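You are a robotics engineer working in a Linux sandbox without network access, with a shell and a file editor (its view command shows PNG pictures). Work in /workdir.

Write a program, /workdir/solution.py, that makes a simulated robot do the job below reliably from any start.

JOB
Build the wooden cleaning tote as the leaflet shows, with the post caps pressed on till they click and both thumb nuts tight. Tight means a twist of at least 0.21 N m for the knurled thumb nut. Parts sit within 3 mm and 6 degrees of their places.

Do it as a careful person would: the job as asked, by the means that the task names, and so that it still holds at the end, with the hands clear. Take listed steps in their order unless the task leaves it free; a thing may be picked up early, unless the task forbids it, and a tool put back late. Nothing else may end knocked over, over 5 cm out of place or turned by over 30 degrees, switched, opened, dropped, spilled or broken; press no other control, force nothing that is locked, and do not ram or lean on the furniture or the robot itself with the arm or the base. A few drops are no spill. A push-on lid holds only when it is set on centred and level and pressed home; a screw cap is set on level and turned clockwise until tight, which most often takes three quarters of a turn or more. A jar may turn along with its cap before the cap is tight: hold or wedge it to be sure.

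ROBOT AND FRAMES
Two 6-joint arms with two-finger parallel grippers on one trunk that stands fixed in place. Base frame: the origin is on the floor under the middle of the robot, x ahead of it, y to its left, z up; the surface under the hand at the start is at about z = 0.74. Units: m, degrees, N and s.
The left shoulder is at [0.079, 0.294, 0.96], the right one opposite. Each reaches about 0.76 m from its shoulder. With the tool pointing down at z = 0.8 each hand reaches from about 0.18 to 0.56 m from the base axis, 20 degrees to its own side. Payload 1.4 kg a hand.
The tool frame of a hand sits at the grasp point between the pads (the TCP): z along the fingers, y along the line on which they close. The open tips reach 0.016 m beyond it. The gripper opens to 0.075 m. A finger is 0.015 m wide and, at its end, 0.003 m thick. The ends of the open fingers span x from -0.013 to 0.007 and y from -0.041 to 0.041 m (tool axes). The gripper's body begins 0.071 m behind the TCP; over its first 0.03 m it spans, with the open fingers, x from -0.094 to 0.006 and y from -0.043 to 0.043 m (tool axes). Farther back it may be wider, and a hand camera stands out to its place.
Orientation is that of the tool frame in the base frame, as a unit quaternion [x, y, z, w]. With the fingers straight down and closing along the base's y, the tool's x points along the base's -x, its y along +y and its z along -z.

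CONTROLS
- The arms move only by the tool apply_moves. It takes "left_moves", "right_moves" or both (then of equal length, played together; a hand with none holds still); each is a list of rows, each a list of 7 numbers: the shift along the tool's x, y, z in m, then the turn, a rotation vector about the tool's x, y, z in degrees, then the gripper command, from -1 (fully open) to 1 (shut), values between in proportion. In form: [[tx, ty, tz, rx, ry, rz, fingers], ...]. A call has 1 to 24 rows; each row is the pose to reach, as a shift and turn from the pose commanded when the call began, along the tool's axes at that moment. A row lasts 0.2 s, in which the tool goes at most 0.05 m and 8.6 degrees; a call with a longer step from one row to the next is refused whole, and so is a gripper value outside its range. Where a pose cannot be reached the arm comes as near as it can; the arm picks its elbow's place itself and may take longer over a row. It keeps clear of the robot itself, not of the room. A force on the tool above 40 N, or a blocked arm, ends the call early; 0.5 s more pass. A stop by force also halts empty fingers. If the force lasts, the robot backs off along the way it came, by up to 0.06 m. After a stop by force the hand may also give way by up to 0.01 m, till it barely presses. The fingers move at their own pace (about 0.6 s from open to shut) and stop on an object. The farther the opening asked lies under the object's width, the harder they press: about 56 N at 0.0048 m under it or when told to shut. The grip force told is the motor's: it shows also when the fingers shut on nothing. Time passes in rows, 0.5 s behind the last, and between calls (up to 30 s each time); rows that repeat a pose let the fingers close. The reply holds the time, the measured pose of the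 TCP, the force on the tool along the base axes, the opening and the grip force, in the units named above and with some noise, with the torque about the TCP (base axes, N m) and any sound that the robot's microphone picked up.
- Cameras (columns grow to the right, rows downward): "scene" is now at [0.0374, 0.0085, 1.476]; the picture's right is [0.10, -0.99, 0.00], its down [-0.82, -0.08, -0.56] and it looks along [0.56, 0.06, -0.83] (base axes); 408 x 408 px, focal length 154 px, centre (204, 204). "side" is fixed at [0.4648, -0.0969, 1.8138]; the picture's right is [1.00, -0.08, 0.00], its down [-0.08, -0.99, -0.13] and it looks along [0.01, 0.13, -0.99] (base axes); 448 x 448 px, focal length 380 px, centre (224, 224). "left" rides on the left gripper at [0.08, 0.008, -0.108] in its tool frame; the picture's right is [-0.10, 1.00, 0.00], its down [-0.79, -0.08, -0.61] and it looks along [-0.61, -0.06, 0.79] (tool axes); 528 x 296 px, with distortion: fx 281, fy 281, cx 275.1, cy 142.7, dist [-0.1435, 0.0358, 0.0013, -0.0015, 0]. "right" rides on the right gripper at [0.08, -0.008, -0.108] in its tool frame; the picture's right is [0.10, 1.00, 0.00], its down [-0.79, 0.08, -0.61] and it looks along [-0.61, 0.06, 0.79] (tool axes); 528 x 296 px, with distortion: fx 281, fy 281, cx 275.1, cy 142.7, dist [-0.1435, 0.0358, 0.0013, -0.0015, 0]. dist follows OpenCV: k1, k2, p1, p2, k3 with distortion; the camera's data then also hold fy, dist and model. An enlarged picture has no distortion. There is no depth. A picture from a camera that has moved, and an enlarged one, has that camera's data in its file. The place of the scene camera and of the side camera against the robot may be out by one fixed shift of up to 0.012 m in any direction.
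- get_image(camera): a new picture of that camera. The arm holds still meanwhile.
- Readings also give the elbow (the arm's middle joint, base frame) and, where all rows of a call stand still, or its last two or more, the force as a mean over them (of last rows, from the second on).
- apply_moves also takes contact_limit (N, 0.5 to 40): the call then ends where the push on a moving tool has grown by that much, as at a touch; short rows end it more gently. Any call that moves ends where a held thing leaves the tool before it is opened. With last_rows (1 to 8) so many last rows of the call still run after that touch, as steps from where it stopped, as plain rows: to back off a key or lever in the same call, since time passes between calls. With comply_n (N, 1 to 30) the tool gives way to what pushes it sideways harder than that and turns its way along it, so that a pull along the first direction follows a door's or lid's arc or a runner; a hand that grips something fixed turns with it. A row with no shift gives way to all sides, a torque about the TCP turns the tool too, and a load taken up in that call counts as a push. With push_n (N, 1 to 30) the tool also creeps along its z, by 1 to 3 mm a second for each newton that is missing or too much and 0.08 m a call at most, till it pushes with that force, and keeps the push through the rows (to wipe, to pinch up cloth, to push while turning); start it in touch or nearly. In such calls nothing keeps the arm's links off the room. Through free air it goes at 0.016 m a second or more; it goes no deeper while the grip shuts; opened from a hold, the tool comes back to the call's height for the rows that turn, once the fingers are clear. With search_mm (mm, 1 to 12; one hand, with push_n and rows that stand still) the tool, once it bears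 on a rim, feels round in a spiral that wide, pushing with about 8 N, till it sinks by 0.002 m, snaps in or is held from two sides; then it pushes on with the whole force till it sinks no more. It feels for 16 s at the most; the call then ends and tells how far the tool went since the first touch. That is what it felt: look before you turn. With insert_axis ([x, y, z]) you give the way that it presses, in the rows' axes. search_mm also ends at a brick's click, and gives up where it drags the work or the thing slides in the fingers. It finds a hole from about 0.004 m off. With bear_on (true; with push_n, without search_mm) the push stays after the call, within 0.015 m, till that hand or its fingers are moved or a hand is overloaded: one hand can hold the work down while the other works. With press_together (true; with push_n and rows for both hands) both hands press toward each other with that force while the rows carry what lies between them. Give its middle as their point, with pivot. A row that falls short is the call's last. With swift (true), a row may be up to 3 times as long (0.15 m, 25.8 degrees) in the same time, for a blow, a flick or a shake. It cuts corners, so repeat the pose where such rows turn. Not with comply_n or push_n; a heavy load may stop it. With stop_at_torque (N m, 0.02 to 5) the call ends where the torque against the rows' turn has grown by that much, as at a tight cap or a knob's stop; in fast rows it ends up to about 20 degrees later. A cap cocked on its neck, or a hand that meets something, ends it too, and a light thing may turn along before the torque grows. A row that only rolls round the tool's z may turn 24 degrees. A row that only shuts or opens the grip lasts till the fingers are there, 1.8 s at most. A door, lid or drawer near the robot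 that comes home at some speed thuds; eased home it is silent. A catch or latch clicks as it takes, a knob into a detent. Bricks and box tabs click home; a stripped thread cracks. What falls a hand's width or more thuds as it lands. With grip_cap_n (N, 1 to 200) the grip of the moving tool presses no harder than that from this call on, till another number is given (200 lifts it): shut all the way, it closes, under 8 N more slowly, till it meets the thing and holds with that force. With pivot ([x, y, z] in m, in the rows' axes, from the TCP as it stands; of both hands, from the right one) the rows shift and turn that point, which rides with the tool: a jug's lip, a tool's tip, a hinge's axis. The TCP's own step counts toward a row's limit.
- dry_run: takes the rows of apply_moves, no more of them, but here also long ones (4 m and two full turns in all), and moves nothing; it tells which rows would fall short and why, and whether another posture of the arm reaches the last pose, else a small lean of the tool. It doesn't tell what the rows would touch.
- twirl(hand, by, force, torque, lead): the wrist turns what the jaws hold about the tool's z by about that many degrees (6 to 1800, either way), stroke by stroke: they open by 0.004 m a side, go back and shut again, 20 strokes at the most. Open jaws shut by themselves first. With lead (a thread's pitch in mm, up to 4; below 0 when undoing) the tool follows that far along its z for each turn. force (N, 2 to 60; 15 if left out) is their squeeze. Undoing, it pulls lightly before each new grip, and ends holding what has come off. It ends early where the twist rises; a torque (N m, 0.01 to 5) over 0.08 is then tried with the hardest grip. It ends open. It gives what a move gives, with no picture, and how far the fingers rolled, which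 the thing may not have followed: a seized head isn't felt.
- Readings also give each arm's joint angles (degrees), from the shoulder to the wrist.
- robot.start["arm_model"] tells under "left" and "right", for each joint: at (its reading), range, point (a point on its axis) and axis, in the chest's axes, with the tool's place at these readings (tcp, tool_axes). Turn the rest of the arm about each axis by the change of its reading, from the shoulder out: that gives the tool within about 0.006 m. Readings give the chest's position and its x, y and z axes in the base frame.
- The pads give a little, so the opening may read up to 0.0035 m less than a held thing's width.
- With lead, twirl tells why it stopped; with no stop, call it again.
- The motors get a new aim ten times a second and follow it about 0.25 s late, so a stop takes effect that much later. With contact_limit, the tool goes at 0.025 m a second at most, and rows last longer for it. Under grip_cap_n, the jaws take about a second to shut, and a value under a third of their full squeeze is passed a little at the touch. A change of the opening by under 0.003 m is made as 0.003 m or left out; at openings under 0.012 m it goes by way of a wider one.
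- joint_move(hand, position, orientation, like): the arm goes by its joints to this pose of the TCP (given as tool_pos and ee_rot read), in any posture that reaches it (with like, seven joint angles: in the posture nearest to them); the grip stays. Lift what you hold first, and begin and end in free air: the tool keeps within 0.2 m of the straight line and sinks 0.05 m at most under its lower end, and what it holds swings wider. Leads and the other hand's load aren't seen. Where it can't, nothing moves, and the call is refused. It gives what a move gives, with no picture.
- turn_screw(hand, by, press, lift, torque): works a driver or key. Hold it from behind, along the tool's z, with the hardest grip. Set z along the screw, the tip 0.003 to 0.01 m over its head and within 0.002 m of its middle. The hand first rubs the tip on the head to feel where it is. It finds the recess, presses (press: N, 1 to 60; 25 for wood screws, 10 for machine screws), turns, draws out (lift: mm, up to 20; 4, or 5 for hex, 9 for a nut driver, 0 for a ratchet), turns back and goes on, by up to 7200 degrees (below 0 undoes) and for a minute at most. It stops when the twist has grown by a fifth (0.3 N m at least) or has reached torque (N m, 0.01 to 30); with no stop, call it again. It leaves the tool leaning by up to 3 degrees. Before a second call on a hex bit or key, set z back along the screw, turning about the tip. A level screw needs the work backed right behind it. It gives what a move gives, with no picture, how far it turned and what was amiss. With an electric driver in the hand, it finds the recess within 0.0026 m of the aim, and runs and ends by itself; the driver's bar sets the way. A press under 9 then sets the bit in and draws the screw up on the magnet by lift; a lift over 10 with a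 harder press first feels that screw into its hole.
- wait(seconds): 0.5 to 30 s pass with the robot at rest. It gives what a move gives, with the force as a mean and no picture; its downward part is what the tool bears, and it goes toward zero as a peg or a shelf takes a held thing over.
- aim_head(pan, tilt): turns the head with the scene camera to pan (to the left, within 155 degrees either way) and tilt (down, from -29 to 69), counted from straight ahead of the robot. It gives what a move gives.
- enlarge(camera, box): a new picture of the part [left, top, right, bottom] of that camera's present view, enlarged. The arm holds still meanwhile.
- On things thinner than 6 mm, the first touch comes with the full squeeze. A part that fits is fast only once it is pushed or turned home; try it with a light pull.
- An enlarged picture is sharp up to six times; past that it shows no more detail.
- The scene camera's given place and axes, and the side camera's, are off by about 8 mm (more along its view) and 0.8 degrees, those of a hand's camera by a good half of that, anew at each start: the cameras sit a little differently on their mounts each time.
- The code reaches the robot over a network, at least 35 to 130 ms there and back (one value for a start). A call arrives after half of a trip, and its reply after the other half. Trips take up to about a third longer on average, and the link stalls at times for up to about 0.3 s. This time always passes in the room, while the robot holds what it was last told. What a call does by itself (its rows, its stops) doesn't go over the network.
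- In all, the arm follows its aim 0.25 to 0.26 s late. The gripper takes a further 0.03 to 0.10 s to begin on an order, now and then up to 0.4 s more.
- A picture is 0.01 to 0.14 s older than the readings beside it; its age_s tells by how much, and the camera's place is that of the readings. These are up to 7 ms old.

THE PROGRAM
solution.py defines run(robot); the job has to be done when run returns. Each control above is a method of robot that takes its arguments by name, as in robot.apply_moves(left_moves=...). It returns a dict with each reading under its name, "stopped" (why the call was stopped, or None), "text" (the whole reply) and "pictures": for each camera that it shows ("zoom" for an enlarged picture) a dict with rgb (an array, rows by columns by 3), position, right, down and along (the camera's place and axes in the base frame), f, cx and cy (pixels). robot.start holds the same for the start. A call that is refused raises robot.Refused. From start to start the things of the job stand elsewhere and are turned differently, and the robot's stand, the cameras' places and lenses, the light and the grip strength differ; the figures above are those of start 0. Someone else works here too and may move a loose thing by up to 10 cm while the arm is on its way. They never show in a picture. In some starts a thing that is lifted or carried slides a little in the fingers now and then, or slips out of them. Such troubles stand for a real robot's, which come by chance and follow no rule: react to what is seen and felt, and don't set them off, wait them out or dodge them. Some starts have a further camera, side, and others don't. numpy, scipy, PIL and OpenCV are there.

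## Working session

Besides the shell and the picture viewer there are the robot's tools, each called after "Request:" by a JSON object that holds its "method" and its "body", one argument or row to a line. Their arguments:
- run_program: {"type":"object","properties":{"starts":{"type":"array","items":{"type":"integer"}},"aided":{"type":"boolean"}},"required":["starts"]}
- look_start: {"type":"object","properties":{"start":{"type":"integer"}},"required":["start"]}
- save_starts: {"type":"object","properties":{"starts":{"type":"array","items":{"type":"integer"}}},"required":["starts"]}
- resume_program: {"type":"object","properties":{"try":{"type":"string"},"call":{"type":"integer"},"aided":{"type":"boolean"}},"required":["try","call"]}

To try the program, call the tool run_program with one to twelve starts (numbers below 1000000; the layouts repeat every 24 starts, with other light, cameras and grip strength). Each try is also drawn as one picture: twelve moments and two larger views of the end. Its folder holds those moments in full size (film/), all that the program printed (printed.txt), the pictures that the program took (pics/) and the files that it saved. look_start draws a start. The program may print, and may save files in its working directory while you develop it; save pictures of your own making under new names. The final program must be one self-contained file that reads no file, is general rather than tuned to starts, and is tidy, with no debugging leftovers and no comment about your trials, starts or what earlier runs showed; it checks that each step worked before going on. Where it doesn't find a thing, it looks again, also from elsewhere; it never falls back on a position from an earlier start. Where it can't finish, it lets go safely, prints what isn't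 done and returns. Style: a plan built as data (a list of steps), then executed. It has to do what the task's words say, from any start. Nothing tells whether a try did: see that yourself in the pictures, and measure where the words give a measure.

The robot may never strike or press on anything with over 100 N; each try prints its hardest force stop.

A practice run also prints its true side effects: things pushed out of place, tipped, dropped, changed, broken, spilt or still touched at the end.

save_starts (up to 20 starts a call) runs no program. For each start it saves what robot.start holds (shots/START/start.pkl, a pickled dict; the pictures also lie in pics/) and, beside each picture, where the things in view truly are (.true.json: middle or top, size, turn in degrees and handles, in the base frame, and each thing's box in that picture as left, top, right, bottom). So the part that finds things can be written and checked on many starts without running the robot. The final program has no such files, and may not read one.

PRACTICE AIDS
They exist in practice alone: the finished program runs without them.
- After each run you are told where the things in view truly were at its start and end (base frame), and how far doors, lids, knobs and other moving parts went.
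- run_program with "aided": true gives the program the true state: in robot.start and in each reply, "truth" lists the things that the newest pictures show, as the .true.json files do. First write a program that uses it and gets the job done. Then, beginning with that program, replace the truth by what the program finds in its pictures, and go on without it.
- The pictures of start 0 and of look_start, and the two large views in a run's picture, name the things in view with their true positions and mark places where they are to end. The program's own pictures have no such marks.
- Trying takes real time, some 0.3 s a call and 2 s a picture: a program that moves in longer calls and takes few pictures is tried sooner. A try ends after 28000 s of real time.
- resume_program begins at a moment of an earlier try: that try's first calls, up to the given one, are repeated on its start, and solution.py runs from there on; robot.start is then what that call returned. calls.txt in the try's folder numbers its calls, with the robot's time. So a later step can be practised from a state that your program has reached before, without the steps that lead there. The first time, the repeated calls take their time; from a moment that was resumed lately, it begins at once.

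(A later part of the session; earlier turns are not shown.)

```bash
cd /workdir && cat src/80_plan* && cat src/00_head*
```

```text
# -------------------------------------------------------------------- plan

def place(x, y, z, yaw=0):
    return shift(x * MM, y * MM, z * MM) @ turn("z", yaw * DEG)


BETWEEN_PILLARS = [[place(0, y, 0, yaw), place(0, 0, 0, yaw)] for y in (-45, 45) for yaw in (-25, 25)]
BESIDE_STUDS = [[place(0, y, 0)] for y in (-45, 45)]
POSTS = [Seat(f"corner post {k + 1}", "post", None, place(x, y, 50)) for k, (x, y) in enumerate(CORNERS)]
DIVIDER = Seat("yellow divider", "panel", "yellow", place(0, 0, 52, 90), BETWEEN_PILLARS)
SIDE_PANELS = [Seat(f"white side panel {k + 1}", "panel", "white", place(x / 2, y, 52),
                    [[place(x / 8, 0, 4), place(0, 0, 10)]]) for k, (x, y) in enumerate(CORNERS)]
END_PANELS = [Seat(f"blue end panel {k + 1}", "panel", "blue", place(x, 0, 52, 90)) for k, x in enumerate((110, -110))]
CAPS = [Seat(f"post cap {k + 1}", "cap", None, place(x, y, 101)) for k, (x, y) in enumerate(CORNERS)]
BAR = Seat("handle bar", "bar", None, place(0, 0, 172, 90), BESIDE_STUDS)
NUTS = [Seat(f"thumb nut {k + 1}", "nut", None, place(x, y, 188)) for k, (x, y) in enumerate(MIDDLES)]
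SEATS = [*POSTS, DIVIDER, *SIDE_PANELS, *END_PANELS, *CAPS, BAR, *NUTS]

Step = namedtuple("Step", "name skill arguments")
PLAN = [
    Step("survey the table", Job.survey, ()),
    Step("calibrate the arms", Job.calibrate, ()),
    Step("look for hidden parts", Job.look_around, ()),
    Step("draw the rack within reach", Job.draw_rack_near, ()),
    Step("set the base within reach", Job.bring_base, (SEATS,)),
    *[Step("put in the " + seat.name, Job.install, (seat,)) for seat in POSTS],
    Step("lay out the parts that the tote would hem in", Job.lay_out, (SEATS,)),
    *[Step("put in the " + seat.name, Job.install, (seat,)) for seat in [DIVIDER, *SIDE_PANELS, *END_PANELS]],
    *[Step("press on the " + seat.name, Job.install, (seat,)) for seat in CAPS],
    Step("lay on the " + BAR.name, Job.install, (BAR,)),
    *[Step("screw on the " + seat.name, Job.tighten, (seat,)) for seat in NUTS],
    Step("put the rack back", Job.put_rack_back, ()),
    Step("take the hands clear", Job.use, (None,)),
]
RETREAT = [
    Step("lift the hands", Job.back_off, ()),
    Step("put away the held part", Job.empty_hand, ()),
    Step("set down the held part", Job.empty_hand, (None, False)),
    Step("open the hands", Job.open_hands, ()),
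    Step("take the hands clear", Job.use, (None,)),
]
ATTEMPTS = 16


def attempt(job, step, attempts):
    """Tries a step until it has worked, recovering from each trouble; a second stop by force ends it."""
    troubles = []
    job.planner.setbacks.clear()
    while len(troubles) < attempts and sum(isinstance(trouble, Blocked) for trouble in troubles) < 2:
        try:
            if troubles and not isinstance(troubles[-1], Misjudged):
                job.recover(troubles[-1])
            step.skill(job, *step.arguments)
            return True
        except Exception as trouble:
            print(f"{step.name}: {trouble}")
            troubles.append(trouble)
    return False


def run(robot):
    job = Job(robot)
    for index, step in enumerate(PLAN):
        if not attempt(job, step, ATTEMPTS):
            for way_out in RETREAT:
                attempt(job, way_out, 2)
            print("Not done:", "; ".join(step.name for step in PLAN[index:]))
            return
    print("The tote is built.")
"""Builds the wooden cleaning tote with a two-armed robot.

The cameras feed one Kalman filter that holds the arms' joint errors, the
cameras' mounts and the pose of every part; it is corrected by fitting edge
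models to the pictures.  The job is a list of steps (PLAN) that run() executes.
Units are metres and radians unless a name says otherwise.
"""
import itertools
from collections import Counter, namedtuple
from contextlib import contextmanager, suppress

import cv2
import numpy as np
from scipy.linalg import block_diag
from scipy.optimize import linear_sum_assignment
from scipy.spatial import ConvexHull
from scipy.spatial.transform import Rotation

MM = 1e-3
DEG = np.pi / 180
TABLE_Z = 0.74
UP = np.array([0.0, 0.0, 1.0])


class Trouble(Exception):
    """An attempt did not work out; the step may be tried again."""


class Blocked(Trouble):
    """The arm was stopped by the force on it."""


class OutOfReach(Trouble):
    """The arm went as far as it can, and no harm is done."""


class Misjudged(Trouble):
    """A closer look calls for a new plan; nothing has been touched."""


class DeadEnd(Trouble):
    """Nothing is left to try but what has failed before; the suspects may lie otherwise than is thought."""

    def __init__(self, message, suspects=()):
        super().__init__(message)
        self.suspects = suspects


class Unclear(Trouble):
    """A part is in the fingers, but the picture does not show how."""


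# ---------------------------------------------------------------- geometry

def pose(p=(0, 0, 0), rot=None):
    T = np.eye(4)
    T[:3, 3] = p
    if rot is not None:
        T[:3, :3] = rot
    return T


def shift(x=0.0, y=0.0, z=0.0):
    """A translation; arrays give a stack of them."""
    p = np.stack(np.broadcast_arrays(x, y, z), -1)
    T = np.tile(np.eye(4), p.shape[:-1] + (1, 1))
    T[..., :3, 3] = p
    return T


def turn(axis, angle):
    """A rotation about the x, y or z axis; an array gives a stack of them."""
    i, j = {"x": (1, 2), "y": (2, 0), "z": (0, 1)}[axis]
    T = np.tile(np.eye(4), np.shape(angle) + (1, 1))
    T[..., i, i] = T[..., j, j] = np.cos(angle)
    T[..., j, i] = np.sin(angle)
    T[..., i, j] = -np.sin(angle)
    return T


def inverse(T):
    out = np.zeros_like(T)
    out[..., :3, :3] = np.swapaxes(T[..., :3, :3], -1, -2)
    out[..., :3, 3] = -(out[..., :3, :3] @ T[..., :3, 3:])[..., 0]
    out[..., 3, 3] = 1
    return out


def apply(T, points):
    return points @ np.swapaxes(T[..., :3, :3], -1, -2) + (T[:3, 3] if T.ndim == 2 else T[..., None, :3, 3])


def from_twist(v):
    """The pose for a shift and a rotation vector."""
    return pose(v[:3], Rotation.from_rotvec(v[3:]).as_matrix())


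def to_twist(T):
    return np.r_[T[:3, 3], Rotation.from_matrix(T[:3, :3]).as_rotvec()]


def between(A, B, share):
    return A @ from_twist(to_twist(inverse(A) @ B) * share)


def raised(T, height):
    return shift(z=height) @ T


def adjoint(T):
    """Carries a small twist from the axes of T into those of its parent."""
    A = np.zeros((6, 6))
    A[:3, :3] = A[3:, 3:] = T[:3, :3]
    A[:3, 3:] = np.cross(T[:3, 3], T[:3, :3].T).T
    return A


def heading(T):
    return np.arctan2(T[..., 1, 0], T[..., 0, 0])


def planar(T):
    """The place and the heading of a pose, without its height and its tilt."""
    return shift(T[0, 3], T[1, 3]) @ turn("z", heading(T))


def wrap(angle, period=2 * np.pi):
    return (angle + period / 2) % period - period / 2


def norm(v):
    return np.linalg.norm(v, axis=-1)


def spread(mm, deg):
    """The covariance of a pose from its deviations along and about x, y and z."""
    return np.diag(np.r_[np.broadcast_to(mm, 3) * MM, np.broadcast_to(deg, 3) * DEG] ** 2)
```

```bash
cd /workdir && (OMP_NUM_THREADS=1 nohup python3 tmp/reh.py -m 0 1 2 3 4 5 6 7 > tmp/rehA.txt 2>&1 &) ; (OMP_NUM_THREADS=1 nohup python3 tmp/reh.py -m 8 10 11 12 13 14 15 16 > tmp/rehB.txt 2>&1 &) ; cat src/60_choose.py
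```

```text
# ----------------------------------------------------------------- choices

def hold(tilt, pad, lowest):
    """The tool's pose on a part: a point (x, z) of the pads on the part's axis, the fingertips at a height."""
    T = pointing(np.zeros(3), 0, tilt * DEG) @ shift(-pad[0] * MM, 0, -pad[1] * MM)
    tips = apply(T, np.array([(7, 0, 16), (-4, 0, 15)]) * MM)
    return raised(T, lowest * MM - tips[:, 2].min())


def turns(count):
    return turn("z", np.arange(count) * 2 * np.pi / count)


def tilt_cost(holds):
    return (np.arccos(np.clip(-holds[:, 2, 2], -1, 1)) / (30 * DEG)) ** 2


def rolls(kind, rim):
    """Holds, with their landings, that move an overturned cap or nut as it lies or roll it towards upright.

    The hand cannot lean through a full quarter turn over the table, so the part tips the last degrees by itself.
    """
    rests = [rest.T for rest in KINDS[kind].rests]
    for after, before in zip(rests, rests[1:]):
        rolled = raised(after, 1.2 * MM) @ turn("y", 9 * DEG)
        for yaw, tilt, landing in ((0, -36, rolled), (180, 45, rolled), (0, 0, before)):
            grasp = pose(rot=before[:3, :3].T) @ pointing(np.zeros(3), yaw * DEG, tilt * DEG) @ shift(-MM, 0, -10 * MM)
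            yield raised(grasp, rim * MM), inverse(rests[0]) @ landing


class Handling:
    """How a kind of part is taken and put in.  Sizes are given in mm.

    The first `exact` holds serve for assembly, the rest for moving it about; each has a landing, the pose
    in which it sets the part down as seen from the upright one.  Entry is the height over its seat at which
    the part meets its opening, release the greatest at which it may be let go.
    """

    def __init__(self, width, opening, lift, entry, release, symmetry, two_sided, holds, exact, rolling=()):
        self.width, self.opening, self.lift, self.entry, self.release = np.array(
            [width, opening, lift, entry, release]) * MM
        self.turns = turns(symmetry)
        self.alike = np.concatenate([self.turns, self.turns @ turn("x", np.pi)]) if two_sided else self.turns
        self.holds, self.landings = np.swapaxes([(T, np.eye(4)) for T in holds] + list(rolling), 0, 1)
        self.exact = exact


TILTS = (0, 15, -15, 30, -28, 42)
# Tilts, and places along a panel from which the hand's camera still sees its lower corner.
PANEL_HOLDS = ((0, -8), (8, -10), (15, -16), (30, -25), (-15, 0), (-30, 0))
HANDLING = {
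    "post": Handling(24, 46, 50, 87, 8, 4, True, [hold(t, (-3, 2), 12) for t in (0, 15, 30, -15)]
                     + [hold(t, (1, 9), 16) for t in (45, 60, -30, -45)], 4),
    "panel": Handling(4, 24, 85, 75, 52, 2, False,
                      [shift(x * MM) @ hold(t, (-3, 2), 13) for t, x in PANEL_HOLDS], 6),
    "cap": Handling(28, 50, 45, 7, 7, 24, False, [hold(t, (0, 9), -8) for t in TILTS], 2, rolls("cap", -2)),
    "nut": Handling(28, 50, 45, 9.5, 8, 24, False, [hold(t, (0, 9), -5) for t in TILTS], 2, rolls("nut", 1.5)),
    "bar": Handling(26, 48, 45, 25, 8, 2, True,
                    [shift(x) @ hold(t, (0, 9), -4.5) for x in (0, -0.04, 0.04, -0.06) for t in TILTS], 3),
}
PILLAR_OPENING, RAIL_OPENING = 0.04, 0.029
# From this height over its grasp the hand looks at a thing.
HOVER = 0.045
# How much the fingers open to let go where there is little room.
SLACK = 0.016
STROKE_STEP, SHORTEST_STROKE = 7.5 * DEG, 6
# Costs: of a grasp that is worth making room for, and of having no way to go on.
AWKWARD, DEAD_END = 5, 12
# Turns of the tool about its pads, for parts that it cannot meet squarely; they turn along as the fingers shut.
SKEWS = np.array([shift(z=9 * MM) @ turn("x", a * DEG) @ turn("z", b * DEG) @ shift(z=-9 * MM)
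                  for a in (0, -8, 8) for b in (0, -13, 13)])

# A way to carry a part: its grasp (the tool in the part's frame) and the hold that this amounts to.
Carry = namedtuple("Carry", "cost arm thing grasp hold")
NO_CARRY = Carry(np.inf, None, None, None, None)
# A way to move a fixture: its grasp, the poses that it passes, and the loose parts in its way.
Haul = namedtuple("Haul", "cost arm grasp path blockers")


def outline(shape, T):
    """Points round the area that a shape covers, seen from above; T may be a stack of poses."""
    (x0, y0, _), (x1, y1, _) = shape.bounds()
    corners = np.array([(x0, y0, 0), (x1, y0, 0), (x1, y1, 0), (x0, y1, 0)])
    return apply(T, np.linspace(corners, np.roll(corners, -1, 0), 8, endpoint=False).reshape(-1, 3))[..., :2]


class Ground:
    """A map of the distance to the nearest of some convex areas, and to the table's edge if that is given."""

    CORNER, CELL = np.array([0.0, -0.8]), 2 * MM

    def __init__(self, areas, table_edges=None):
        free = np.ones((800, 450), np.uint8)
        if table_edges is not None:
            places = np.stack(np.meshgrid(np.arange(450), np.arange(800)), -1) * self.CELL + self.CORNER
            free[(places @ table_edges[:, :2].T + table_edges[:, 2]).max(-1) > 0.02] = 0
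        for points in areas:
            cv2.fillConvexPoly(free, cv2.convexHull(self.cells(points.reshape(-1, 2))), 0)
        self.distances = cv2.distanceTransform(free, cv2.DIST_L2, 5) * self.CELL

    def cells(self, points):
        return np.round((points - self.CORNER) / self.CELL).astype(np.int32)

    def clearance(self, points):
        """The least distance over the last but one axis of the points."""
        cells = np.clip(self.cells(points), 0, (449, 799))
        return self.distances[cells[..., 1], cells[..., 0]].min(-1)


def grid(xs, ys, yaws):
    """Poses on the table, by place and heading."""
    x, y = np.meshgrid(xs, ys)
    return shift(x.reshape(-1, 1), y.reshape(-1, 1)) @ turn("z", np.asarray(yaws))


class Planner:
    """Chooses arms, grasps and places by the effort that they take.

    Areas in `reserved` are kept free, and grasps in `setbacks` have failed before.
    """

    def __init__(self, world, arms):
        self.world, self.arms = world, arms
        self.reserved, self.setbacks = [], []

    @contextmanager
    def keeping_free(self, area):
        self.reserved.append(area)
        try:
            yield
        finally:
            self.reserved.pop()

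    def qualms(self, side, T):
        """A cost for each earlier failure of an arm at about these tool poses; the third rules them out."""
        count = sum((norm(T[..., :3, 3] - U[:3, 3]) < 0.025) & ((T * U)[..., :3, :3].sum((-1, -2)) > 2.85)
                    for failed, U in self.setbacks if failed == side)
        return np.where(count < 3, 1.5 * count, np.inf)

    def loose(self, kind=None, colour=None):
        """The known parts that are still to be put in; one whose colour has not been seen may have any."""
        return [t for t in self.world.things if t.kind in HANDLING and t.known() and t.parent is not self.world.base
                and kind in (None, t.kind) and (colour is None or t.colour in (None, colour))]

    def strewn(self):
        return [part for part in self.loose() if part.parent is self.world.table]

    def stuck(self, seat):
        """The loose parts that have stopped on their way into a seat."""
        place = (self.world.fixture(seat).world() @ seat.T)[:2, 3]
        return [part for part in self.loose(seat.kind) if norm(part.world()[:2, 3] - place) < 0.01]

    def picks(self, arm, thing, skews=SKEWS[:1], where=None, but=(), extra=()):
        """For each hold the least effort of taking a part, best with the camera on it, and the grasp for that.

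        The part may be thought elsewhere, some things away, and extra (shape, pose) obstacles there.
        """
        way, where = HANDLING[thing.kind], self.world.squared(thing) if where is None else where
        T = where @ way.alike[:, None] @ way.holds[:, None, None] @ skews
        square = np.broadcast_to((np.abs(T[..., :1, 2, 1]) < 0.12) & (T[..., :1, 2, 2] < -0.4), T.shape[:3])
        tips = apply(T, np.vstack(finger_points(FINGER_BACK[1:2], way.opening)) * MM)[..., 2].min(-1)
        T = raised(T, np.maximum(self.world.table.world()[2, 3] + 2.2 * MM - tips, 0))
        space = Space(self.world, arm.tool, way.opening, but=[thing, *but])
        space.obstacles += extra
        cost = np.full(square.shape, np.inf)
        cost[square] = space.effort(T[square], np.array([0, 0.2, 0.5, 1]) * way.lift)
        ok = np.isfinite(cost)
        cost[ok] += 2 * space.hides(where[:3, 3], (raised(T[ok], HOVER) @ arm.mount)[:, :3, 3])
        cost = (cost + self.qualms(arm.side, T) + 15 * norm(skews[:, :3, :3] - np.eye(3)).sum(1)).reshape(len(T), -1)
        best = T.reshape(len(T), -1, 4, 4)[np.arange(len(T)), cost.argmin(1)]
        return cost.min(1) + tilt_cost(way.holds) + 15 * np.abs(way.holds[:, 0, 3]), inverse(where) @ best

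    def easiest_pick(self, part, **supposing):
        options = [Carry(cost, arm, part, grasp, None) for arm in self.arms
                   for cost, grasp in zip(*self.picks(arm, part, SKEWS, **supposing))]
        return min(options, key=lambda carry: carry.cost)

    def hemmed_in(self, seats, place, margin, but=()):
        """The parts that would be harder to take by a margin, were the base at a place and some seats filled."""
        base, parts = self.world.base, self.strewn()
        away = [*parts, base, *self.world.children(base)]
        tote = [(self.world.whole(base), place)] + [(KINDS[seat.kind].shape, place @ seat.T) for seat in seats]
        near = [part for part in parts if norm(part.world()[:2, 3] - place[:2, 3]) < 0.33]
        return [part for part in near if self.easiest_pick(part, but=away, extra=tote).cost
                > margin + self.easiest_pick(part, but=[*parts, *but]).cost]

    def hindrance(self, part, bearable):
        """What has to make way for a part that is too hard to take, if any helps, and the area that the hand needs."""
        base, place, cost = self.world.base, part.world()[:2, 3], self.easiest_pick(part).cost
        near = sorted((t for t in self.strewn() if t is not part and norm(t.world()[:2, 3] - place) < 0.2),
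                      key=lambda t: norm(t.world()[:2, 3] - place))
        tote = [base, *self.world.children(base)]
        for groups in ([[t] for t in near], [near, tote], [near + tote]) if cost > bearable else ():
            options = [(self.easiest_pick(part, but=group), group[0]) for group in groups if group]
            carry, thing = min(options, key=lambda option: option[0].cost, default=(NO_CARRY, None))
            if carry.cost < cost - AWKWARD / 2:
                space = carry.arm.space(HANDLING[part.kind].opening)
                centres = space.centres(backward(carry.arm.side, part.world() @ carry.grasp))
                return thing, centres[centres[:, 2] < TABLE_Z + 0.2, :2]
        return None, None

    def placings(self, arm, seat, holds, part=None):
        """For each hold the least effort of putting a part in its seat, and the turn in the seat for that."""
        way = HANDLING[seat.kind]
        place, grasps = self.world.fixture(seat).world() @ seat.T, way.turns[None] @ holds[:, None]
        space = Space(self.world, arm.tool, way.width + np.array([0, SLACK]), but=[part, *self.stuck(seat)])
        top = way.entry + 0.025
        cost = np.maximum(space.effort(place @ grasps, np.linspace(way.release, top, 4), 0.012),
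                          np.min([space.reach(place @ offsets[0] @ grasps, [top]) for offsets in seat.ways_in], 0) / 2)
        cost += np.minimum(space.effort(place @ grasps, [8 * MM], 0.012), 1)
        if seat.kind == "nut":
            spans = np.array([[len(self.stroke(arm, seat, T))] for T in holds])
            cost += np.where(spans < SHORTEST_STROKE, np.inf, 0.4 * np.maximum(2 * SHORTEST_STROKE - spans, 0))
        return cost.min(1), way.turns[cost.argmin(1)]

    def seat_costs(self, arm, seat):
        way = HANDLING[seat.kind]
        return np.r_[self.placings(arm, seat, way.holds[:way.exact])[0], np.full(len(way.holds) - way.exact, np.inf)]

    def carry(self, seat, parts):
        """The easiest way to bring one of some parts straight to a seat."""
        found = [NO_CARRY]
        for arm in self.arms:
            placing = self.seat_costs(arm, seat)
            for thing in parts if np.isfinite(placing).any() else ():
                picking, grasps = self.picks(arm, thing)
                k = np.argmin(picking + placing)
                found.append(Carry(picking[k] + placing[k], arm, thing, grasps[k], HANDLING[seat.kind].holds[k]))
        return min(found, key=lambda carry: carry.cost)

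    def spots(self, thing):
        """Free poses on the table for a part, by place and by twelve headings, and a cost for their lack of room."""
        others = [footprint(t) for t in self.world.things if t.known() and t is not thing and t.kind != "stand"
                  and not isinstance(t.parent, Tool)]
        ground = Ground(others + self.reserved, self.world.table_edges)
        T = grid(np.arange(0.27, 0.59, 0.02), np.arange(-0.56, 0.57, 0.025), np.arange(12) * 30 * DEG)
        room = ground.clearance(outline(thing.shape, T))
        cost = np.where(room > 0.022, 2 * np.maximum(1 - room / 0.06, 0) ** 2, np.inf)
        some = np.isfinite(cost).any(1)
        return self.world.table.world() @ T[some] @ KINDS[thing.kind].rests[0].T, cost[some]

    def going_on(self, thing, spot, later):
        """The effort of taking a part on from where it comes to rest; `later` has each arm's further cost by hold."""
        rest = nearest_rest(thing.kind, spot)
        where = self.world.table.world() @ planar(spot @ inverse(rest.T)) @ rest.T
        upright = rest is KINDS[thing.kind].rests[0]
        return min(DEAD_END, *((self.picks(arm, thing, where=where)[0] + (later[arm] if upright else 0)).min()
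                               for arm in self.arms))

    def ferry(self, thing, seat=None, held=None):
        """A way to set a part on a free spot from which it can go on to a seat, and its pose there."""
        way = HANDLING[thing.kind]
        spots, spot_costs = self.spots(thing)
        onward, later, options = np.full(spot_costs.shape, np.inf), {}, []
        for arm in self.arms:
            space = arm.space(way.opening, [thing])
            reach = np.array([space.reach(spots @ T, (0, way.lift)) for T in way.landings @ way.holds])
            later[arm] = self.seat_costs(arm, seat) if seat else np.where(np.arange(len(reach)) < way.exact, 0, np.inf)
            onward = np.minimum(onward, (reach + (later[arm] + tilt_cost(way.holds))[:, None, None]).min(0))
            if held is None:
                options += [(Carry(cost, arm, thing, grasp, T), landing, costs) for cost, grasp, T, landing, costs
                            in zip(*self.picks(arm, thing, SKEWS), way.holds, way.landings, reach) if np.isfinite(cost)]
            elif held is arm:
                T = inverse(thing.T)
                landing = way.landings[(way.holds * T)[:, :3, :3].sum((1, 2)).argmax()]
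                options.append((Carry(0, arm, thing, T, T), landing, space.reach(spots @ landing @ T, (0, way.lift))))
        step = max(1, 12 // len(way.turns))
        onward = np.minimum(np.min([np.roll(onward, k, 1) for k in range(0, 12, step)], 0), DEAD_END)
        spot_costs = spot_costs + 2 * norm(spots[..., :2, 3] - thing.world()[:2, 3])
        guesses = np.array([carry.cost + costs for carry, _, costs in options] + [spot_costs + np.inf])
        guesses += spot_costs + onward
        best, best_spot = NO_CARRY, None
        for _ in range(40):
            k, *at = np.unravel_index(guesses.argmin(), guesses.shape)
            if guesses.min() >= best.cost - 0.2:
                break
            carry, spot = options[k][0], spots[tuple(at)] @ options[k][1]
            space = Space(self.world, carry.arm.tool, way.opening, but=[thing])
            setting = space.effort((spot @ carry.hold)[None], (0, way.lift / 2, way.lift))[0]
            going_on = self.going_on(thing, spot, later)
            cost = carry.cost + spot_costs[tuple(at)] + setting + going_on
            if cost < best.cost:
                best, best_spot = carry._replace(cost=cost), spot
            around = norm(spots[:, 0, :2, 3] - spot[:2, 3]) < 0.04
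            guesses[:, around] += min(max(going_on - onward[tuple(at)], 0), 1)
            guesses[k, around, at[1]] += 1
        return best, best_spot

    def share_out(self, seat, panels):
        """The panel for a seat that leaves the others easy to put in: not every seat allows the hold for a far one."""
        seats = [seat] + [other for other in SEATS if other.colour == seat.colour and other is not seat
                          and not self.world.occupant(other)][:len(panels) - 1]
        costs = [[min(self.carry(each, [panel]).cost, DEAD_END) ** 2 for panel in panels] for each in seats]
        return panels[linear_sum_assignment(costs)[1][0]]

    def supply(self, seat, parts):
        """The easiest way to get one of some parts to a seat: a carry, and a spot if it goes by way of one."""
        if seat.kind == "panel":
            return self.carry(seat, [self.share_out(seat, parts)]), None
        options = [(self.carry(seat, parts), None)]
        if options[0][0].cost > 2:
            options += [self.ferry(part, seat) for part in parts]
        return min(options, key=lambda option: option[0].cost + 0.8 * (option[1] is not None))

    def haul(self, fixture, goal, grasps, opening, handle=None):
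        """The easiest way to move the base or the rack along the table to a goal."""
        world, start = self.world, fixture.world()
        path = np.array([between(start, goal, share) for share in np.linspace(0, 1, 9)])
        fixed = [t for t in world.things if t.known() and t.kind in ("base", "rack", "leaflet") and t is not fixture]
        swept = outline(fixture.shape, path)
        room = Ground([footprint(t) for t in fixed]).clearance(swept)
        if room.min() < min(0.02, room[0] - 3 * MM, room[-1] - 3 * MM) or room[1:].min() <= 0:
            return Haul(np.inf, None, None, path, [])
        lane, here = Ground([swept[k:k + 2] for k in range(8)]), Ground(swept[:1])
        blockers = [t for t in self.strewn()
                    if lane.clearance(footprint(t)) < np.clip(here.clearance(footprint(t)) - 3 * MM, MM, 0.018)]
        found = []
        for arm in self.arms:
            space = arm.space(opening, [handle])
            cost = np.max([space.reach(T @ grasps, (0, 0.04)) for T in path[::2]], 0) + tilt_cost(grasps)
            cost += self.qualms(arm.side, start @ grasps)
            easy = np.argsort(cost)[:12]
            cost = cost[easy] + space.effort(start @ grasps[easy], (0, 0.02, 0.04, 0.06), 0.01)
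            found.append(Haul(cost.min() / 2 + 1.5 * len(blockers), arm, grasps[easy[cost.argmin()]], path, blockers))
        return min(found, key=lambda haul: haul.cost)

    def best_haul(self, fixture, goals, costs, *how):
        """Tries the goals from the cheapest on, while a better sum may still come."""
        best = Haul(np.inf, None, None, None, [])
        for k in np.argsort(costs)[:150]:
            if costs[k] >= best.cost:
                break
            haul = self.haul(fixture, goals[k], *how)
            if haul.cost + costs[k] < best.cost:
                best = haul._replace(cost=haul.cost + costs[k])
        if best.arm is None:
            raise DeadEnd(f"there is no way to move the {fixture.kind}")
        return best

    def reach_costs(self, arm, kind, poses, heights, seat=None):
        """The least strain of holding a part at each of some poses; over a seat, the base must leave the hand room."""
        way, hand = HANDLING[kind], hand_balls(arm.side, HANDLING[kind].width)
        grasps = (way.turns[::1 + len(way.turns) // 20, None] @ way.holds[:way.exact]).reshape(-1, 4, 4)
        costs = tilt_cost(grasps)
        if seat:
            centres = apply(raised(seat.T @ grasps, way.release), hand[:, :3])
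            costs += cramped(np.array([(self.world.base.shape.distance(c) - hand[:, 3]).min() for c in centres]), 0.012)
        return (arm.space().reach(poses[:, None] @ grasps, heights) + costs).min(1)

    def work_costs(self, poses, seats):
        """How hard it is to fill the seats with the base at each of some poses."""
        total = np.zeros(len(poses))
        for seat in reversed(seats):
            ok, way, costs = np.isfinite(total), HANDLING[seat.kind], []
            parts = np.array([t.world() for t in self.loose(seat.kind, seat.colour)]).reshape(-1, 4, 4)
            for arm in self.arms:
                away = np.isinf(self.reach_costs(arm, seat.kind, parts, (0,))).mean() if len(parts) else 0
                fetching = (np.inf if away > 0.8 else 8 * away) if seat.kind == "panel" else away
                placing = self.reach_costs(arm, seat.kind, poses[ok] @ seat.T, (0, way.entry + 0.03), seat)
                costs.append(fetching + placing)
            total[ok] += np.min(costs, 0)
        return total

    def base_haul(self, seats):
        """How to bring the base to where the arms can work on it; None if it stands well."""
        world, start = self.world, self.world.base.world()
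        goals = world.table.world() @ grid(np.arange(0.32, 0.5, 0.015), np.arange(-0.22, 0.23, 0.02),
                                           heading(start) + np.arange(-90, 91, 15) * DEG).reshape(-1, 4, 4)
        fixed = [footprint(t) for t in world.things if t.known() and t.kind in ("rack", "leaflet")]
        room = Ground(fixed + self.reserved, world.table_edges).clearance(outline(world.base.shape, goals))
        goals, room = goals[room > 0.022], room[room > 0.022]
        costs = self.work_costs(goals, seats) + 3 * np.maximum(1 - room / 0.05, 0) ** 2
        costs += 3 * norm(goals[:, :2, 3] - start[:2, 3]) + 0.5 * np.abs(wrap(heading(goals) - heading(start)))
        grasps = np.concatenate([shift(x * MM, y * MM) @ turns(12) @ hold(tilt, (-3, 2), 124)
                                 for x, y in MIDDLES for tilt in (0, 15, 30, 45, 60)])
        haul = self.best_haul(world.base, goals, costs, grasps, PILLAR_OPENING)
        in_the_way = Ground(self.reserved[1:]).clearance(outline(world.base.shape, start)) < 0.015
        if in_the_way or haul.cost + 1 < self.work_costs(start[None], seats)[0]:
            trapped = self.hemmed_in([seat for seat in seats if seat.kind == "post"], haul.path[-1], AWKWARD / 2)
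            return haul._replace(blockers=haul.blockers + [part for part in trapped if part not in haul.blockers])
        return None

    def rack_haul(self, seat=None):
        """How to move the rack by one of its panels; None if all are within reach, in a hold that a seat allows."""
        rack, way = self.world.rack, HANDLING["panel"]
        panels, start = self.world.children(rack), rack.world()
        moves = grid(np.arange(-0.2, 0.06, 0.0125), np.arange(-0.08, 0.081, 0.02), np.arange(-10, 11, 10) * DEG)
        goals = (shift(*start[:3, 3]) @ moves @ pose(rot=start[:3, :3])).reshape(-1, 4, 4)
        goals = np.concatenate([start[None], goals])
        costs = np.min([np.max([self.reach_costs(arm, "panel", goals @ panel.seat, (0, way.lift + 0.01), seat)
                                for panel in panels], 0) for arm in self.arms], 0)
        nearest = np.min([(goals @ panel.seat)[:, 0, 3] for panel in panels], 0)
        costs += 150 * np.maximum(0.238 - nearest, 0)
        if costs[0] < 2:
            return None, None
        room = Ground([], self.world.table_edges).clearance(np.clip(outline(rack.shape, goals), (0.27, -1), (0.58, 1)))
        costs = np.where(room > 0.015, costs + 12 * norm(goals[:, :2, 3] - start[:2, 3]), np.inf)
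        costs += 3 * np.abs(wrap(heading(goals) - heading(start)))
        handle = min(panels, key=lambda panel: abs(panel.world()[0, 3] - 0.29))
        grasps = (handle.T @ way.turns[:, None] @ way.holds).reshape(-1, 4, 4)
        return self.best_haul(rack, goals, costs, grasps, way.opening, handle), handle

    def rack_return(self, home):
        """How to push the empty rack back to where it stood, by a pair of its rails."""
        steps = np.arange(-2, 3) * 0.0125
        moves = grid(steps, steps, np.arange(-8, 9, 8) * DEG).reshape(-1, 4, 4)
        costs = 100 * norm(moves[:, :2, 3]) + 3 * np.abs(heading(moves))
        goals = shift(*home[:3, 3]) @ moves @ pose(rot=home[:3, :3])
        grasps = np.concatenate([shift(0, y * MM) @ turns(2) @ hold(tilt, (0, 9), 15)
                                 for y in RACK_SLOTS for tilt in TILTS[:5]])
        return self.best_haul(self.world.rack, goals, costs, grasps, RAIL_OPENING)

    def stroke(self, arm, seat, hold):
        """The longest run of clockwise turns about a nut's seat that an arm can make with a hold."""
        base, way, offsets = self.world.base, HANDLING["nut"], turns(round(2 * np.pi / STROKE_STEP))[::-1]
        T = base.world() @ seat.T @ offsets @ hold
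        space = Space(self.world, arm.tool, way.opening, but=[base, arm.load(), *self.world.children(base)])
        easy, open_above = space.effort(T, (0, way.entry)) < 1.5, space.effort(T, [way.entry + 0.025]) < 3
        spans = [np.roll(easy, -k).argmin() * open_above[k] for k in range(len(T))]
        return np.roll(offsets, -np.argmax(spans), 0)[:max(spans)]

    def views(self, arm, point):
        """Tool poses from which the hand's camera sees a point, with their effort."""
        T = np.concatenate([pointing(point, np.arange(24) * 15 * DEG, tilt * DEG)
                            @ shift(distance * np.sin(angle) - 0.08, 0, 0.108 - distance * np.cos(angle))
                            for tilt in (-20, 0, 15, 30) for distance in (0.27, 0.34) for angle in (0.35, 0.55)])
        cost = arm.space(FULL_GAP).effort(T, wanted=0.06) + 20 * np.maximum(TABLE_Z + 0.16 - T[:, 2, 3], 0)
        back = inverse(self.world.stand.world())
        cost[STAND.hides((back @ T @ arm.mount)[:, :3, 3], apply(back, point), 0.01)] = np.inf
        return T[cost < 2.5], cost[cost < 2.5]
```

```bash
cd /workdir && cat src/70_job.py
```

```text
# ------------------------------------------------------------------ skills

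PAD = np.array([[0, 0, 8 * MM]])
SEATED = spread((0.6, 0.6, 4), (0.7, 0.7, 2))
IN_GRIP, FROM_SLOT = spread((1.5, 0.3, 1.5), (0.7, 2, 0.7)), spread((1.2, 0.3, 0.6), (0.7, 0.4, 0.7))
LOOK_AROUND = [(x, y) for y in (0.09, 0.27, 0.45) for x in (0.25, 0.48)]


class Job:
    """The skills that the steps of the plan call for."""

    def __init__(self, robot):
        self.robot, self.world = robot, World()
        self.arms = [Arm(robot, self.world, side) for side in SIDES]
        self.planner = Planner(self.world, self.arms)
        self.rack_home, self.tries_left, self.misses = None, 0, Counter()

    def use(self, arm):
        """Parks every arm but one."""
        for other in self.arms:
            if other is not arm:
                other.park()

    def holder(self):
        return next((arm for arm in self.arms if arm.load()), None)

    # -- looking

    def survey(self):
        """Checks what is known and looks for what is not, with the head's camera."""
        world, lens = self.world, self.robot.start["pictures"]["scene"]
        self.use(None)
        if world.head is None:
            self.robot.aim_head(pan=0, tilt=61)
        boxes = [np.add((u, v, u, v), (-0.235, -0.235, 0.235, 0.235)) * lens["f"] + lens["cx"]
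                 for v in (-0.17, 0.15) for u in (-0.6, -0.2, 0.2, 0.6)]
        data = stitch([self.robot.enlarge(camera="scene", box=[round(v) for v in box])["pictures"]["zoom"]
                       for box in boxes])
        world.head = world.head or Camera(world.belief, world.floor, camera_pose(data), spread((6, 6, 9), 0.6))
        picture = Picture(data, world.head)
        if world.table_edges is None:
            world.map_table(picture)
            world.find_stand(picture)
        for thing in world.children(world.table):
            world.track(picture, thing)
        world.find_lost(picture)
        for panel in world.children(world.rack) if world.rack.known() else ():
            world.observe(picture, panel, slacks=[IN_SLOT])
        if not world.base.known():
            raise Trouble("the base is not to be seen")

    def calibrate(self):
        """Each hand's camera looks at its fingers, and at the base from postures that differ widely."""
        base = self.world.base
        for arm in self.arms:
            self.use(arm)
            views, costs = self.planner.views(arm, base.world()[:3, 3] + 0.04 * UP)
            postures, apart = backward(arm.side, views), np.full(len(views), 1.5)
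            for k in range(5):
                best = np.argmax(apart - 0.3 * costs)
                apart = np.minimum(apart, norm(postures - postures[best]))
                arm.travel(views[best])
                if k == 0:
                    arm.find_fingers()
                if not self.world.track(arm.look(), base) and not base.known():
                    raise Trouble("the base is not where it was")

    def look_around(self):
        """Searches the table with the hands' cameras while anything is missing."""
        for arm, (x, y) in itertools.product(sorted(self.arms, key=lambda arm: arm.parked), LOOK_AROUND):
            if not self.world.missing():
                return
            views, costs = self.planner.views(arm, np.array([x, y * SIDES[arm.side], TABLE_Z]))
            if len(views):
                self.use(arm)
                arm.travel(views[np.argmin(costs + RANDOM.random(len(costs)))])
                lost = self.world.missing()
                self.world.find_lost(arm.look())
                for thing in lost:
                    if thing.known() and not self.seen_from_aside(arm, thing):
                        thing.parent = None

    def seen_from_aside(self, arm, thing):
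        return any(self.world.track(arm.look(), thing) for _ in self.side_views(arm, thing) if thing.known())

    def inspect(self, arm, thing):
        """Makes sure of a thing under the hand, from elsewhere if it is hidden here, and of its neighbours.

        At every second miss it counts as lost; at the others the rack does, whose slots are easily mistaken.
        """
        world, place = self.world, thing.world()[:3, 3]
        picture = arm.look()
        root = thing if thing.parent is world.table else thing.parent
        near = [t for t in world.children(world.table) if t.kind != "leaflet" and t is not root
                and norm(t.world()[:3, 3] - place) < 0.1 + t.shape.ball()[1]]
        if False in [world.track(picture, t) for t in [root] + near]:
            raise Trouble("something has been moved")
        if thing.kind in HANDLING:
            picture, colour = arm.look(place, thing.shape.ball()[1] + 0.02), thing.colour
            screened = root is thing and world.fit(picture, thing).share() < 0.5
            if len(KINDS[thing.kind].rests) > 2 and not screened and world.turned_over(picture, thing):
                raise Misjudged(f"the {thing.kind} lies the other way round")
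            seen = world.observe(picture, thing, slacks=[IN_SLOT] if root is world.rack else [])
            if screened and not seen:
                hover, seen = arm.tool.world(), self.seen_from_aside(arm, thing)
                if seen:
                    arm.travel(hover)
            if not seen or colour not in (None, thing.colour):
                self.misses[thing] += 1
                if self.misses[thing] % 2 and root is world.rack:
                    root.parent = None
                elif self.misses[thing] % 2 == 0 and not seen:
                    thing.parent = None
                raise Trouble(f"the {thing.kind} is not as it was seen before")

    def check_grip(self, arm):
        if not arm.holds(HANDLING[arm.load().kind].width):
            raise Trouble(f"the {arm.load().kind} is not in the fingers")

    def check_load(self, arm, picture=None):
        """Measures how the part sits in the fingers, allowing for a slide or a knock."""
        self.check_grip(arm)
        part = arm.load()
        picture = picture or arm.look(part.world()[:3, 3], part.shape.ball()[1] + 0.01)
        axes = adjoint(inverse(part.T))
        creep, slide, knock = [axes @ spread((across, 0.1, along), (deg / 10, deg, deg / 10)) @ axes.T
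                               for across, along, deg in ((0.3, 0.3, 0.3), (0.8, 5, 2), (6, 7, 12))]
        slide += spread((0, 0, 3), 0)
        part.loosen(creep)
        tiers = [[slide], [knock]] if part.kind == "panel" else [[slide, knock]]
        if all(self.world.observe(picture, part, slacks=slacks) is False for slacks in tiers):
            raise Unclear(f"the {part.kind} cannot be made out in the fingers")

    def side_views(self, arm, part):
        """Takes the hand's camera to places that see a part from its side, the nearest first."""
        views, costs = self.planner.views(arm, part.world()[:3, 3])
        eyes = apply(inverse(part.world()), (views @ arm.mount)[:, :3, 3])
        costs += norm(backward(arm.side, views) - arm.tool.q) - 8 * np.minimum(np.abs(eyes[:, 1]) / norm(eyes), 0.55)
        for _ in range(min(3, len(views))):
            best = costs.argmin()
            costs += 3 * (norm(eyes - eyes[best]) < 0.15)
            arm.travel(views[best])
            yield

    def check_seat(self, arm, part, above=0.0):
        """Makes sure that a part sits in its seat; if not, it counts as loose or as lost."""
        world, expected, found = self.world, part.T, False
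        for _ in itertools.chain([] if part.kind == "panel" else [None], self.side_views(arm, part)):
            picture = arm.look(part.world()[:3, 3], part.shape.ball()[1] + 0.05)
            slacks = [spread((1, 1, HANDLING[part.kind].release / MM / 2), 2)]
            if world.observe(picture, part.parent, True) and world.observe(picture, part, slacks=slacks):
                off = part.T[:3, 3] - part.seat[:3, 3]
                if norm(off[:2]) < 3 * MM and -2.5 * MM < off[2] < above + 2.5 * MM:
                    return
                found = off[2] > 0
                if not found:
                    part.attach(part.parent, expected, SEATED)
        world.unseat(part)
        part.parent = part.parent if found else None
        raise Trouble(f"the {part.kind} is not in its seat")

    # -- taking and setting down

    def seize(self, arm, thing, grasp, opening, colour=None):
        """Goes to a thing, looks at it and shuts the fingers on it; the planner shuns that grasp from then on."""
        self.use(arm)
        arm.opening = opening
        planned = self.world.squared(thing) @ grasp
        self.planner.setbacks.append((arm.side, planned))
        arm.travel(raised(planned, HOVER))
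        self.inspect(arm, thing)
        T = self.world.squared(thing) @ grasp
        if colour not in (None, thing.colour):
            raise Misjudged(f"the {thing.kind} is not {colour}")
        if norm(T[:3, 3] - planned[:3, 3]) > 0.012 or norm(to_twist(inverse(T) @ planned)[3:]) > 10 * DEG:
            raise Misjudged(f"the {thing.kind} stands otherwise than was thought")
        arm.settle(raised(T, HOVER - 5 * MM), PAD, 2.5 * MM, 6 * MM)
        arm.glide(raised(T, 1.5 * MM), GENTLE)
        if not arm.settle(T, PAD, 1.2 * MM, 1.2 * MM, 5) and norm(arm.miss(T, PAD)).max() > 5 * MM:
            raise Trouble(f"the fingers do not get to the {thing.kind}")
        arm.grip(0)

    def take(self, carry, colour=None):
        world, arm, part, way = self.world, carry.arm, carry.thing, HANDLING[carry.thing.kind]
        self.seize(arm, part, carry.grasp, way.opening, colour)
        picture, shelved = arm.look(part.world()[:3, 3], part.shape.ball()[1] + 0.01), part.parent is world.rack
        doubt = FROM_SLOT if shelved and world.observe(picture, world.rack, True) else IN_GRIP
        start, before = arm.tool.world(), part.T
        off = to_twist(inverse(start) @ part.world() @ carry.grasp) * (1, 0, 1, 0, 1, 0)
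        skew = min(map(to_twist, carry.hold @ inverse(carry.grasp) @ way.alike), key=norm)
        part.attach(arm.tool, from_twist(off) @ inverse(carry.hold), doubt + np.outer(skew, skew))
        if shelved:
            self.check_grip(arm)
            world.observe(picture, part)
            arm.rise(0.03, GENTLE)
            if world.observe(arm.look(), world.rack, True) is False:
                arm.glide(raised(start, -3 * MM), GENTLE)
                part.attach(world.rack, before, IN_SLOT)
                raise Trouble("the panel sticks in the rack")
        else:
            self.check_load(arm, picture)
        arm.rise(start[2, 3] - arm.tool.world()[2, 3] + max(way.lift, way.entry) + 5 * MM)
        self.check_load(arm)

    def let_go(self, arm, opening):
        arm.grip(opening)
        arm.rise(HOVER + 5 * MM)

    def put_down(self, arm, spot):
        """Sets the held part down on a free spot of the table."""
        part = arm.load()
        way = HANDLING[part.kind]
        if spot is None:
            raise Trouble(f"there is no free spot for the {part.kind}")
        arm.travel(raised(spot, way.lift) @ inverse(part.T))
        with suppress(Unclear):
            self.check_load(arm)
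        T, foot = spot @ inverse(part.T), apply(part.T, part.shape.bounds()[0][None] * UP)
        arm.glide(raised(T, 8 * MM))
        arm.settle(raised(T, 6 * MM), np.vstack([PAD, foot]), 2 * MM, 3 * MM, 3)
        arm.follow([raised(arm.command, -arm.miss(T, foot)[0, 2] - 4 * MM)], GENTLE)
        self.world.set_down(part, part.world(), 2, 3)
        self.let_go(arm, way.opening)
        if self.world.track(arm.look(spot[:3, 3], part.shape.ball()[1] + 0.025), part) is False:
            raise Trouble(f"the {part.kind} did not stay where it was set down")

    def empty_hand(self, seat=None, shelve=True):
        """A held panel goes back into the rack, any other part onto the table."""
        arm = self.holder()
        if arm and arm.load().kind == "panel" and shelve:
            slots = [slot for slot in SLOTS if not self.world.occupant(slot)]
            holds = inverse(arm.load().T)[None]
            Shelving(self, arm, min(slots, key=lambda slot: self.planner.placings(arm, slot, holds)[0][0])).run()
        elif arm:
            self.use(arm)
            onward = seat if seat and seat.kind == arm.load().kind else None
            self.put_down(arm, self.planner.ferry(arm.load(), onward, arm)[1])

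    def move_aside(self, part, depth=0):
        """Sets a part on a free spot, after moving whatever keeps the hand from it."""
        self.make_way(part, depth)
        carry, spot = self.planner.ferry(part)
        if spot is None:
            raise DeadEnd(f"there is no way to get at a {part.kind}", [part])
        self.take(carry)
        self.put_down(carry.arm, spot)

    def make_way(self, part, depth=0):
        """Moves what makes a part hard to take, as far as it can be moved."""
        with suppress(DeadEnd):
            for level in range(depth, 4):
                thing, area = self.planner.hindrance(part, AWKWARD + DEAD_END * depth)
                if thing is None:
                    return
                with self.planner.keeping_free(area):
                    if thing is self.world.base:
                        self.bring_base(SEATS)
                    else:
                        self.move_aside(thing, level + 1)

    def lay_out(self, seats):
        self.empty_hand()
        base = self.world.base
        hemmed_in = self.planner.hemmed_in(seats, base.world(), 0.7, but=[base, *self.world.children(base)])
        for part in sorted(hemmed_in, key=lambda part: self.planner.easiest_pick(part).cost):
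            self.move_aside(part)
        if hemmed_in:
            self.bring_base(seats)

    def haul(self, fixture, haul, opening, handle=None):
        """Clears the way for the base or the rack and moves it."""
        arm = haul.arm
        with self.planner.keeping_free(outline(fixture.shape, haul.path)):
            self.empty_hand()
            for part in haul.blockers:
                self.move_aside(part)
        self.seize(arm, handle or fixture, inverse(handle.T) @ haul.grasp if handle else haul.grasp, opening)
        self.drag(arm, fixture, haul.path[1:])
        self.let_go(arm, opening)
        self.world.set_down(fixture, fixture.world(), 3, 2)
        if not self.world.track(arm.look(), fixture):
            fixture.parent = None
            raise Trouble(f"the {fixture.kind} is not where it was set down")

    def drag(self, arm, fixture, path):
        """Leads a gripped fixture through some poses, watching it: it trails the hand and may turn in the fingers."""
        world, start = self.world, arm.tool.world()
        lead = raised(start, 4 * MM if fixture is world.base else 0)
        arm.settle(lead, PAD, 4 * MM, 1.5 * MM, 5)
        attitude, sag, level = inverse(planar(start)) @ start, arm.command @ inverse(arm.aim(lead)), lead[2, 3]
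        try:
            for goal in path:
                for _ in range(4):
                    now, tool = planar(fixture.world()), arm.tool.world()
                    lead = raised(planar(goal) @ inverse(now) @ lead, level - tool[2, 3])
                    if np.isinf(arm.space().reach(lead)) or norm(lead[:3, 3] - tool[:3, 3]) > 0.09:
                        raise Trouble(f"the {fixture.kind} has to be gripped anew")
                    arm.follow([sag @ arm.aim(lead)], STEADY)
                    world.set_down(fixture, planar(arm.tool.world()) @ inverse(planar(tool)) @ now, 4, 3)
                    fixture.loosen(spread(1.5, 1))
                    if world.track(arm.look(), fixture) is False:
                        raise Trouble(f"the {fixture.kind} does not come along")
                    if norm(outline(fixture.shape, fixture.world()) - outline(fixture.shape, goal)).max() < 0.015:
                        break
                else:
                    raise Trouble(f"the {fixture.kind} sticks")
        finally:
            # With the pull still on, the hand would spring forward as it opens.
            arm.follow([sag @ arm.aim(planar(arm.tool.world()) @ attitude)], GENTLE)

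    def draw_rack_near(self, seat=None):
        if not self.world.rack.known():
            raise Trouble("the rack is not to be seen")
        if self.rack_home is None:
            self.rack_home = self.world.rack.world()
            self.planner.reserved = [footprint(self.world.rack)]
        haul, handle = self.planner.rack_haul(seat)
        if haul:
            self.haul(self.world.rack, haul, HANDLING["panel"].opening, handle)

    def put_rack_back(self):
        def astray():
            off = inverse(self.rack_home) @ self.world.rack.world()
            return norm(off[:2, 3]) > 0.036 or abs(wrap(heading(off), np.pi)) > 15 * DEG

        if astray():
            self.haul(self.world.rack, self.planner.rack_return(self.rack_home), RAIL_OPENING)
        if astray():
            raise Trouble("the rack is not back in its place")

    def bring_base(self, seats):
        haul = self.planner.base_haul([seat for seat in seats if not self.world.occupant(seat)])
        if haul:
            self.haul(self.world.base, haul, PILLAR_OPENING)

    # -- putting in

    def candidates(self, seat):
        """The parts that may go into a seat, the nearest first; only one, if that has stuck on its way in."""
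        place, loose = (self.world.base.world() @ seat.T)[:2, 3], self.planner.loose
        if not loose(seat.kind, seat.colour) and all(thing.kind != seat.kind for thing in self.world.missing()):
            for part in loose(seat.kind):
                part.colour = None
        parts = sorted(loose(seat.kind, seat.colour), key=lambda t: norm(t.world()[:2, 3] - place))
        if not parts:
            raise Trouble(f"no {seat.name} is to be seen")
        return self.planner.stuck(seat) or parts

    def fetch(self, seat):
        """Takes a part for a seat, by way of a free spot if no arm can well bring one straight there."""
        self.tries_left = 0
        if all(np.isinf(self.planner.seat_costs(arm, seat)).all() for arm in self.arms):
            self.bring_base(SEATS)
        carry, spot = self.planner.supply(seat, self.candidates(seat))
        if carry.cost > AWKWARD:
            if seat.kind != "panel":
                self.make_way(carry.thing or self.candidates(seat)[0])
            elif np.isinf(carry.cost):
                self.draw_rack_near(DIVIDER)
                self.bring_base(SEATS)
            carry, spot = self.planner.supply(seat, self.candidates(seat))
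        for _ in range(4):
            if spot is None:
                break
            self.take(carry)
            self.put_down(carry.arm, spot)
            if carry.thing.rest is KINDS[seat.kind].rests[0]:
                carry, spot = self.planner.carry(seat, self.candidates(seat)), None
            else:
                carry, spot = self.planner.ferry(carry.thing, seat)
        if np.isinf(carry.cost) or spot is not None:
            suspects = [] if seat.kind == "panel" else self.candidates(seat)[:1]
            raise DeadEnd(f"no {seat.kind} can be brought to its place", suspects)
        self.tries_left = 2
        self.take(carry, seat.colour)

    def suits(self, arm, seat):
        """Whether the part that an arm holds can go into a seat as it is held."""
        return (arm.load() in self.planner.loose(seat.kind, seat.colour)
                and np.isfinite(self.planner.placings(arm, seat, inverse(arm.load().T)[None])[0][0]))

    def install(self, seat):
        """Puts a part in; one that has twice not gone in is set down and gripped anew."""
        arm = self.holder()
        if self.world.occupant(seat):
            return self.check_seat(min(self.arms, key=lambda arm: arm.parked), self.world.occupant(seat))
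        if arm and not (self.tries_left and self.suits(arm, seat)):
            self.tries_left = 1
            self.empty_hand(seat)
        if not self.holder():
            self.fetch(seat)
        self.tries_left -= 1
        INSERTIONS.get(seat.kind, Insertion)(self, self.holder(), seat).run()

    def tighten(self, seat):
        if not self.world.occupant(seat):
            self.install(seat)
        Tightening(self, seat).run()

    # -- after trouble

    def lose(self, part):
        """A part that has left the fingers right over a slot or a seat is looked for there first."""
        world, place = self.world, part.world()[:2, 3]
        part.parent = None
        for seat in SLOTS + SEATS:
            over = norm((world.fixture(seat).world() @ seat.T)[:2, 3] - place) < 5 * MM
            if over and seat.kind == part.kind and not world.occupant(seat):
                part.seat = seat.T
                part.attach(world.fixture(seat), raised(seat.T, 5 * MM * (seat.kind in ("cap", "nut"))), SEATED)
                if seat.kind == "cap":
                    world.unseat(part)

    def back_off(self):
        """Lifts the hands clear; a part that is well in the fingers stays there."""
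        for arm in self.arms:
            if not arm.parked:
                part = arm.load()
                if part and not arm.holds(HANDLING[part.kind].width):
                    self.lose(part)
                if arm.opening == 0 and not arm.load():
                    arm.grip(arm.gap() + SLACK)
                arm.rise(np.clip(TABLE_Z + 0.24 - arm.tool.world()[2, 3], 0, 0.15))

    def recover(self, trouble):
        """Backs off, checks the whole table and finds again whatever has gone missing."""
        self.back_off()
        if isinstance(trouble, DeadEnd):
            self.use(None)
            self.planner.setbacks.clear()
            for part in trouble.suspects:
                self.world.forget(part)
        self.survey()
        self.look_around()

    def open_hands(self):
        """Lets go of what can be neither put in nor put away."""
        for arm in self.arms:
            if arm.opening == 0:
                for part in self.world.children(arm.tool):
                    part.parent = None
                self.let_go(arm, arm.gap() + SLACK)
```

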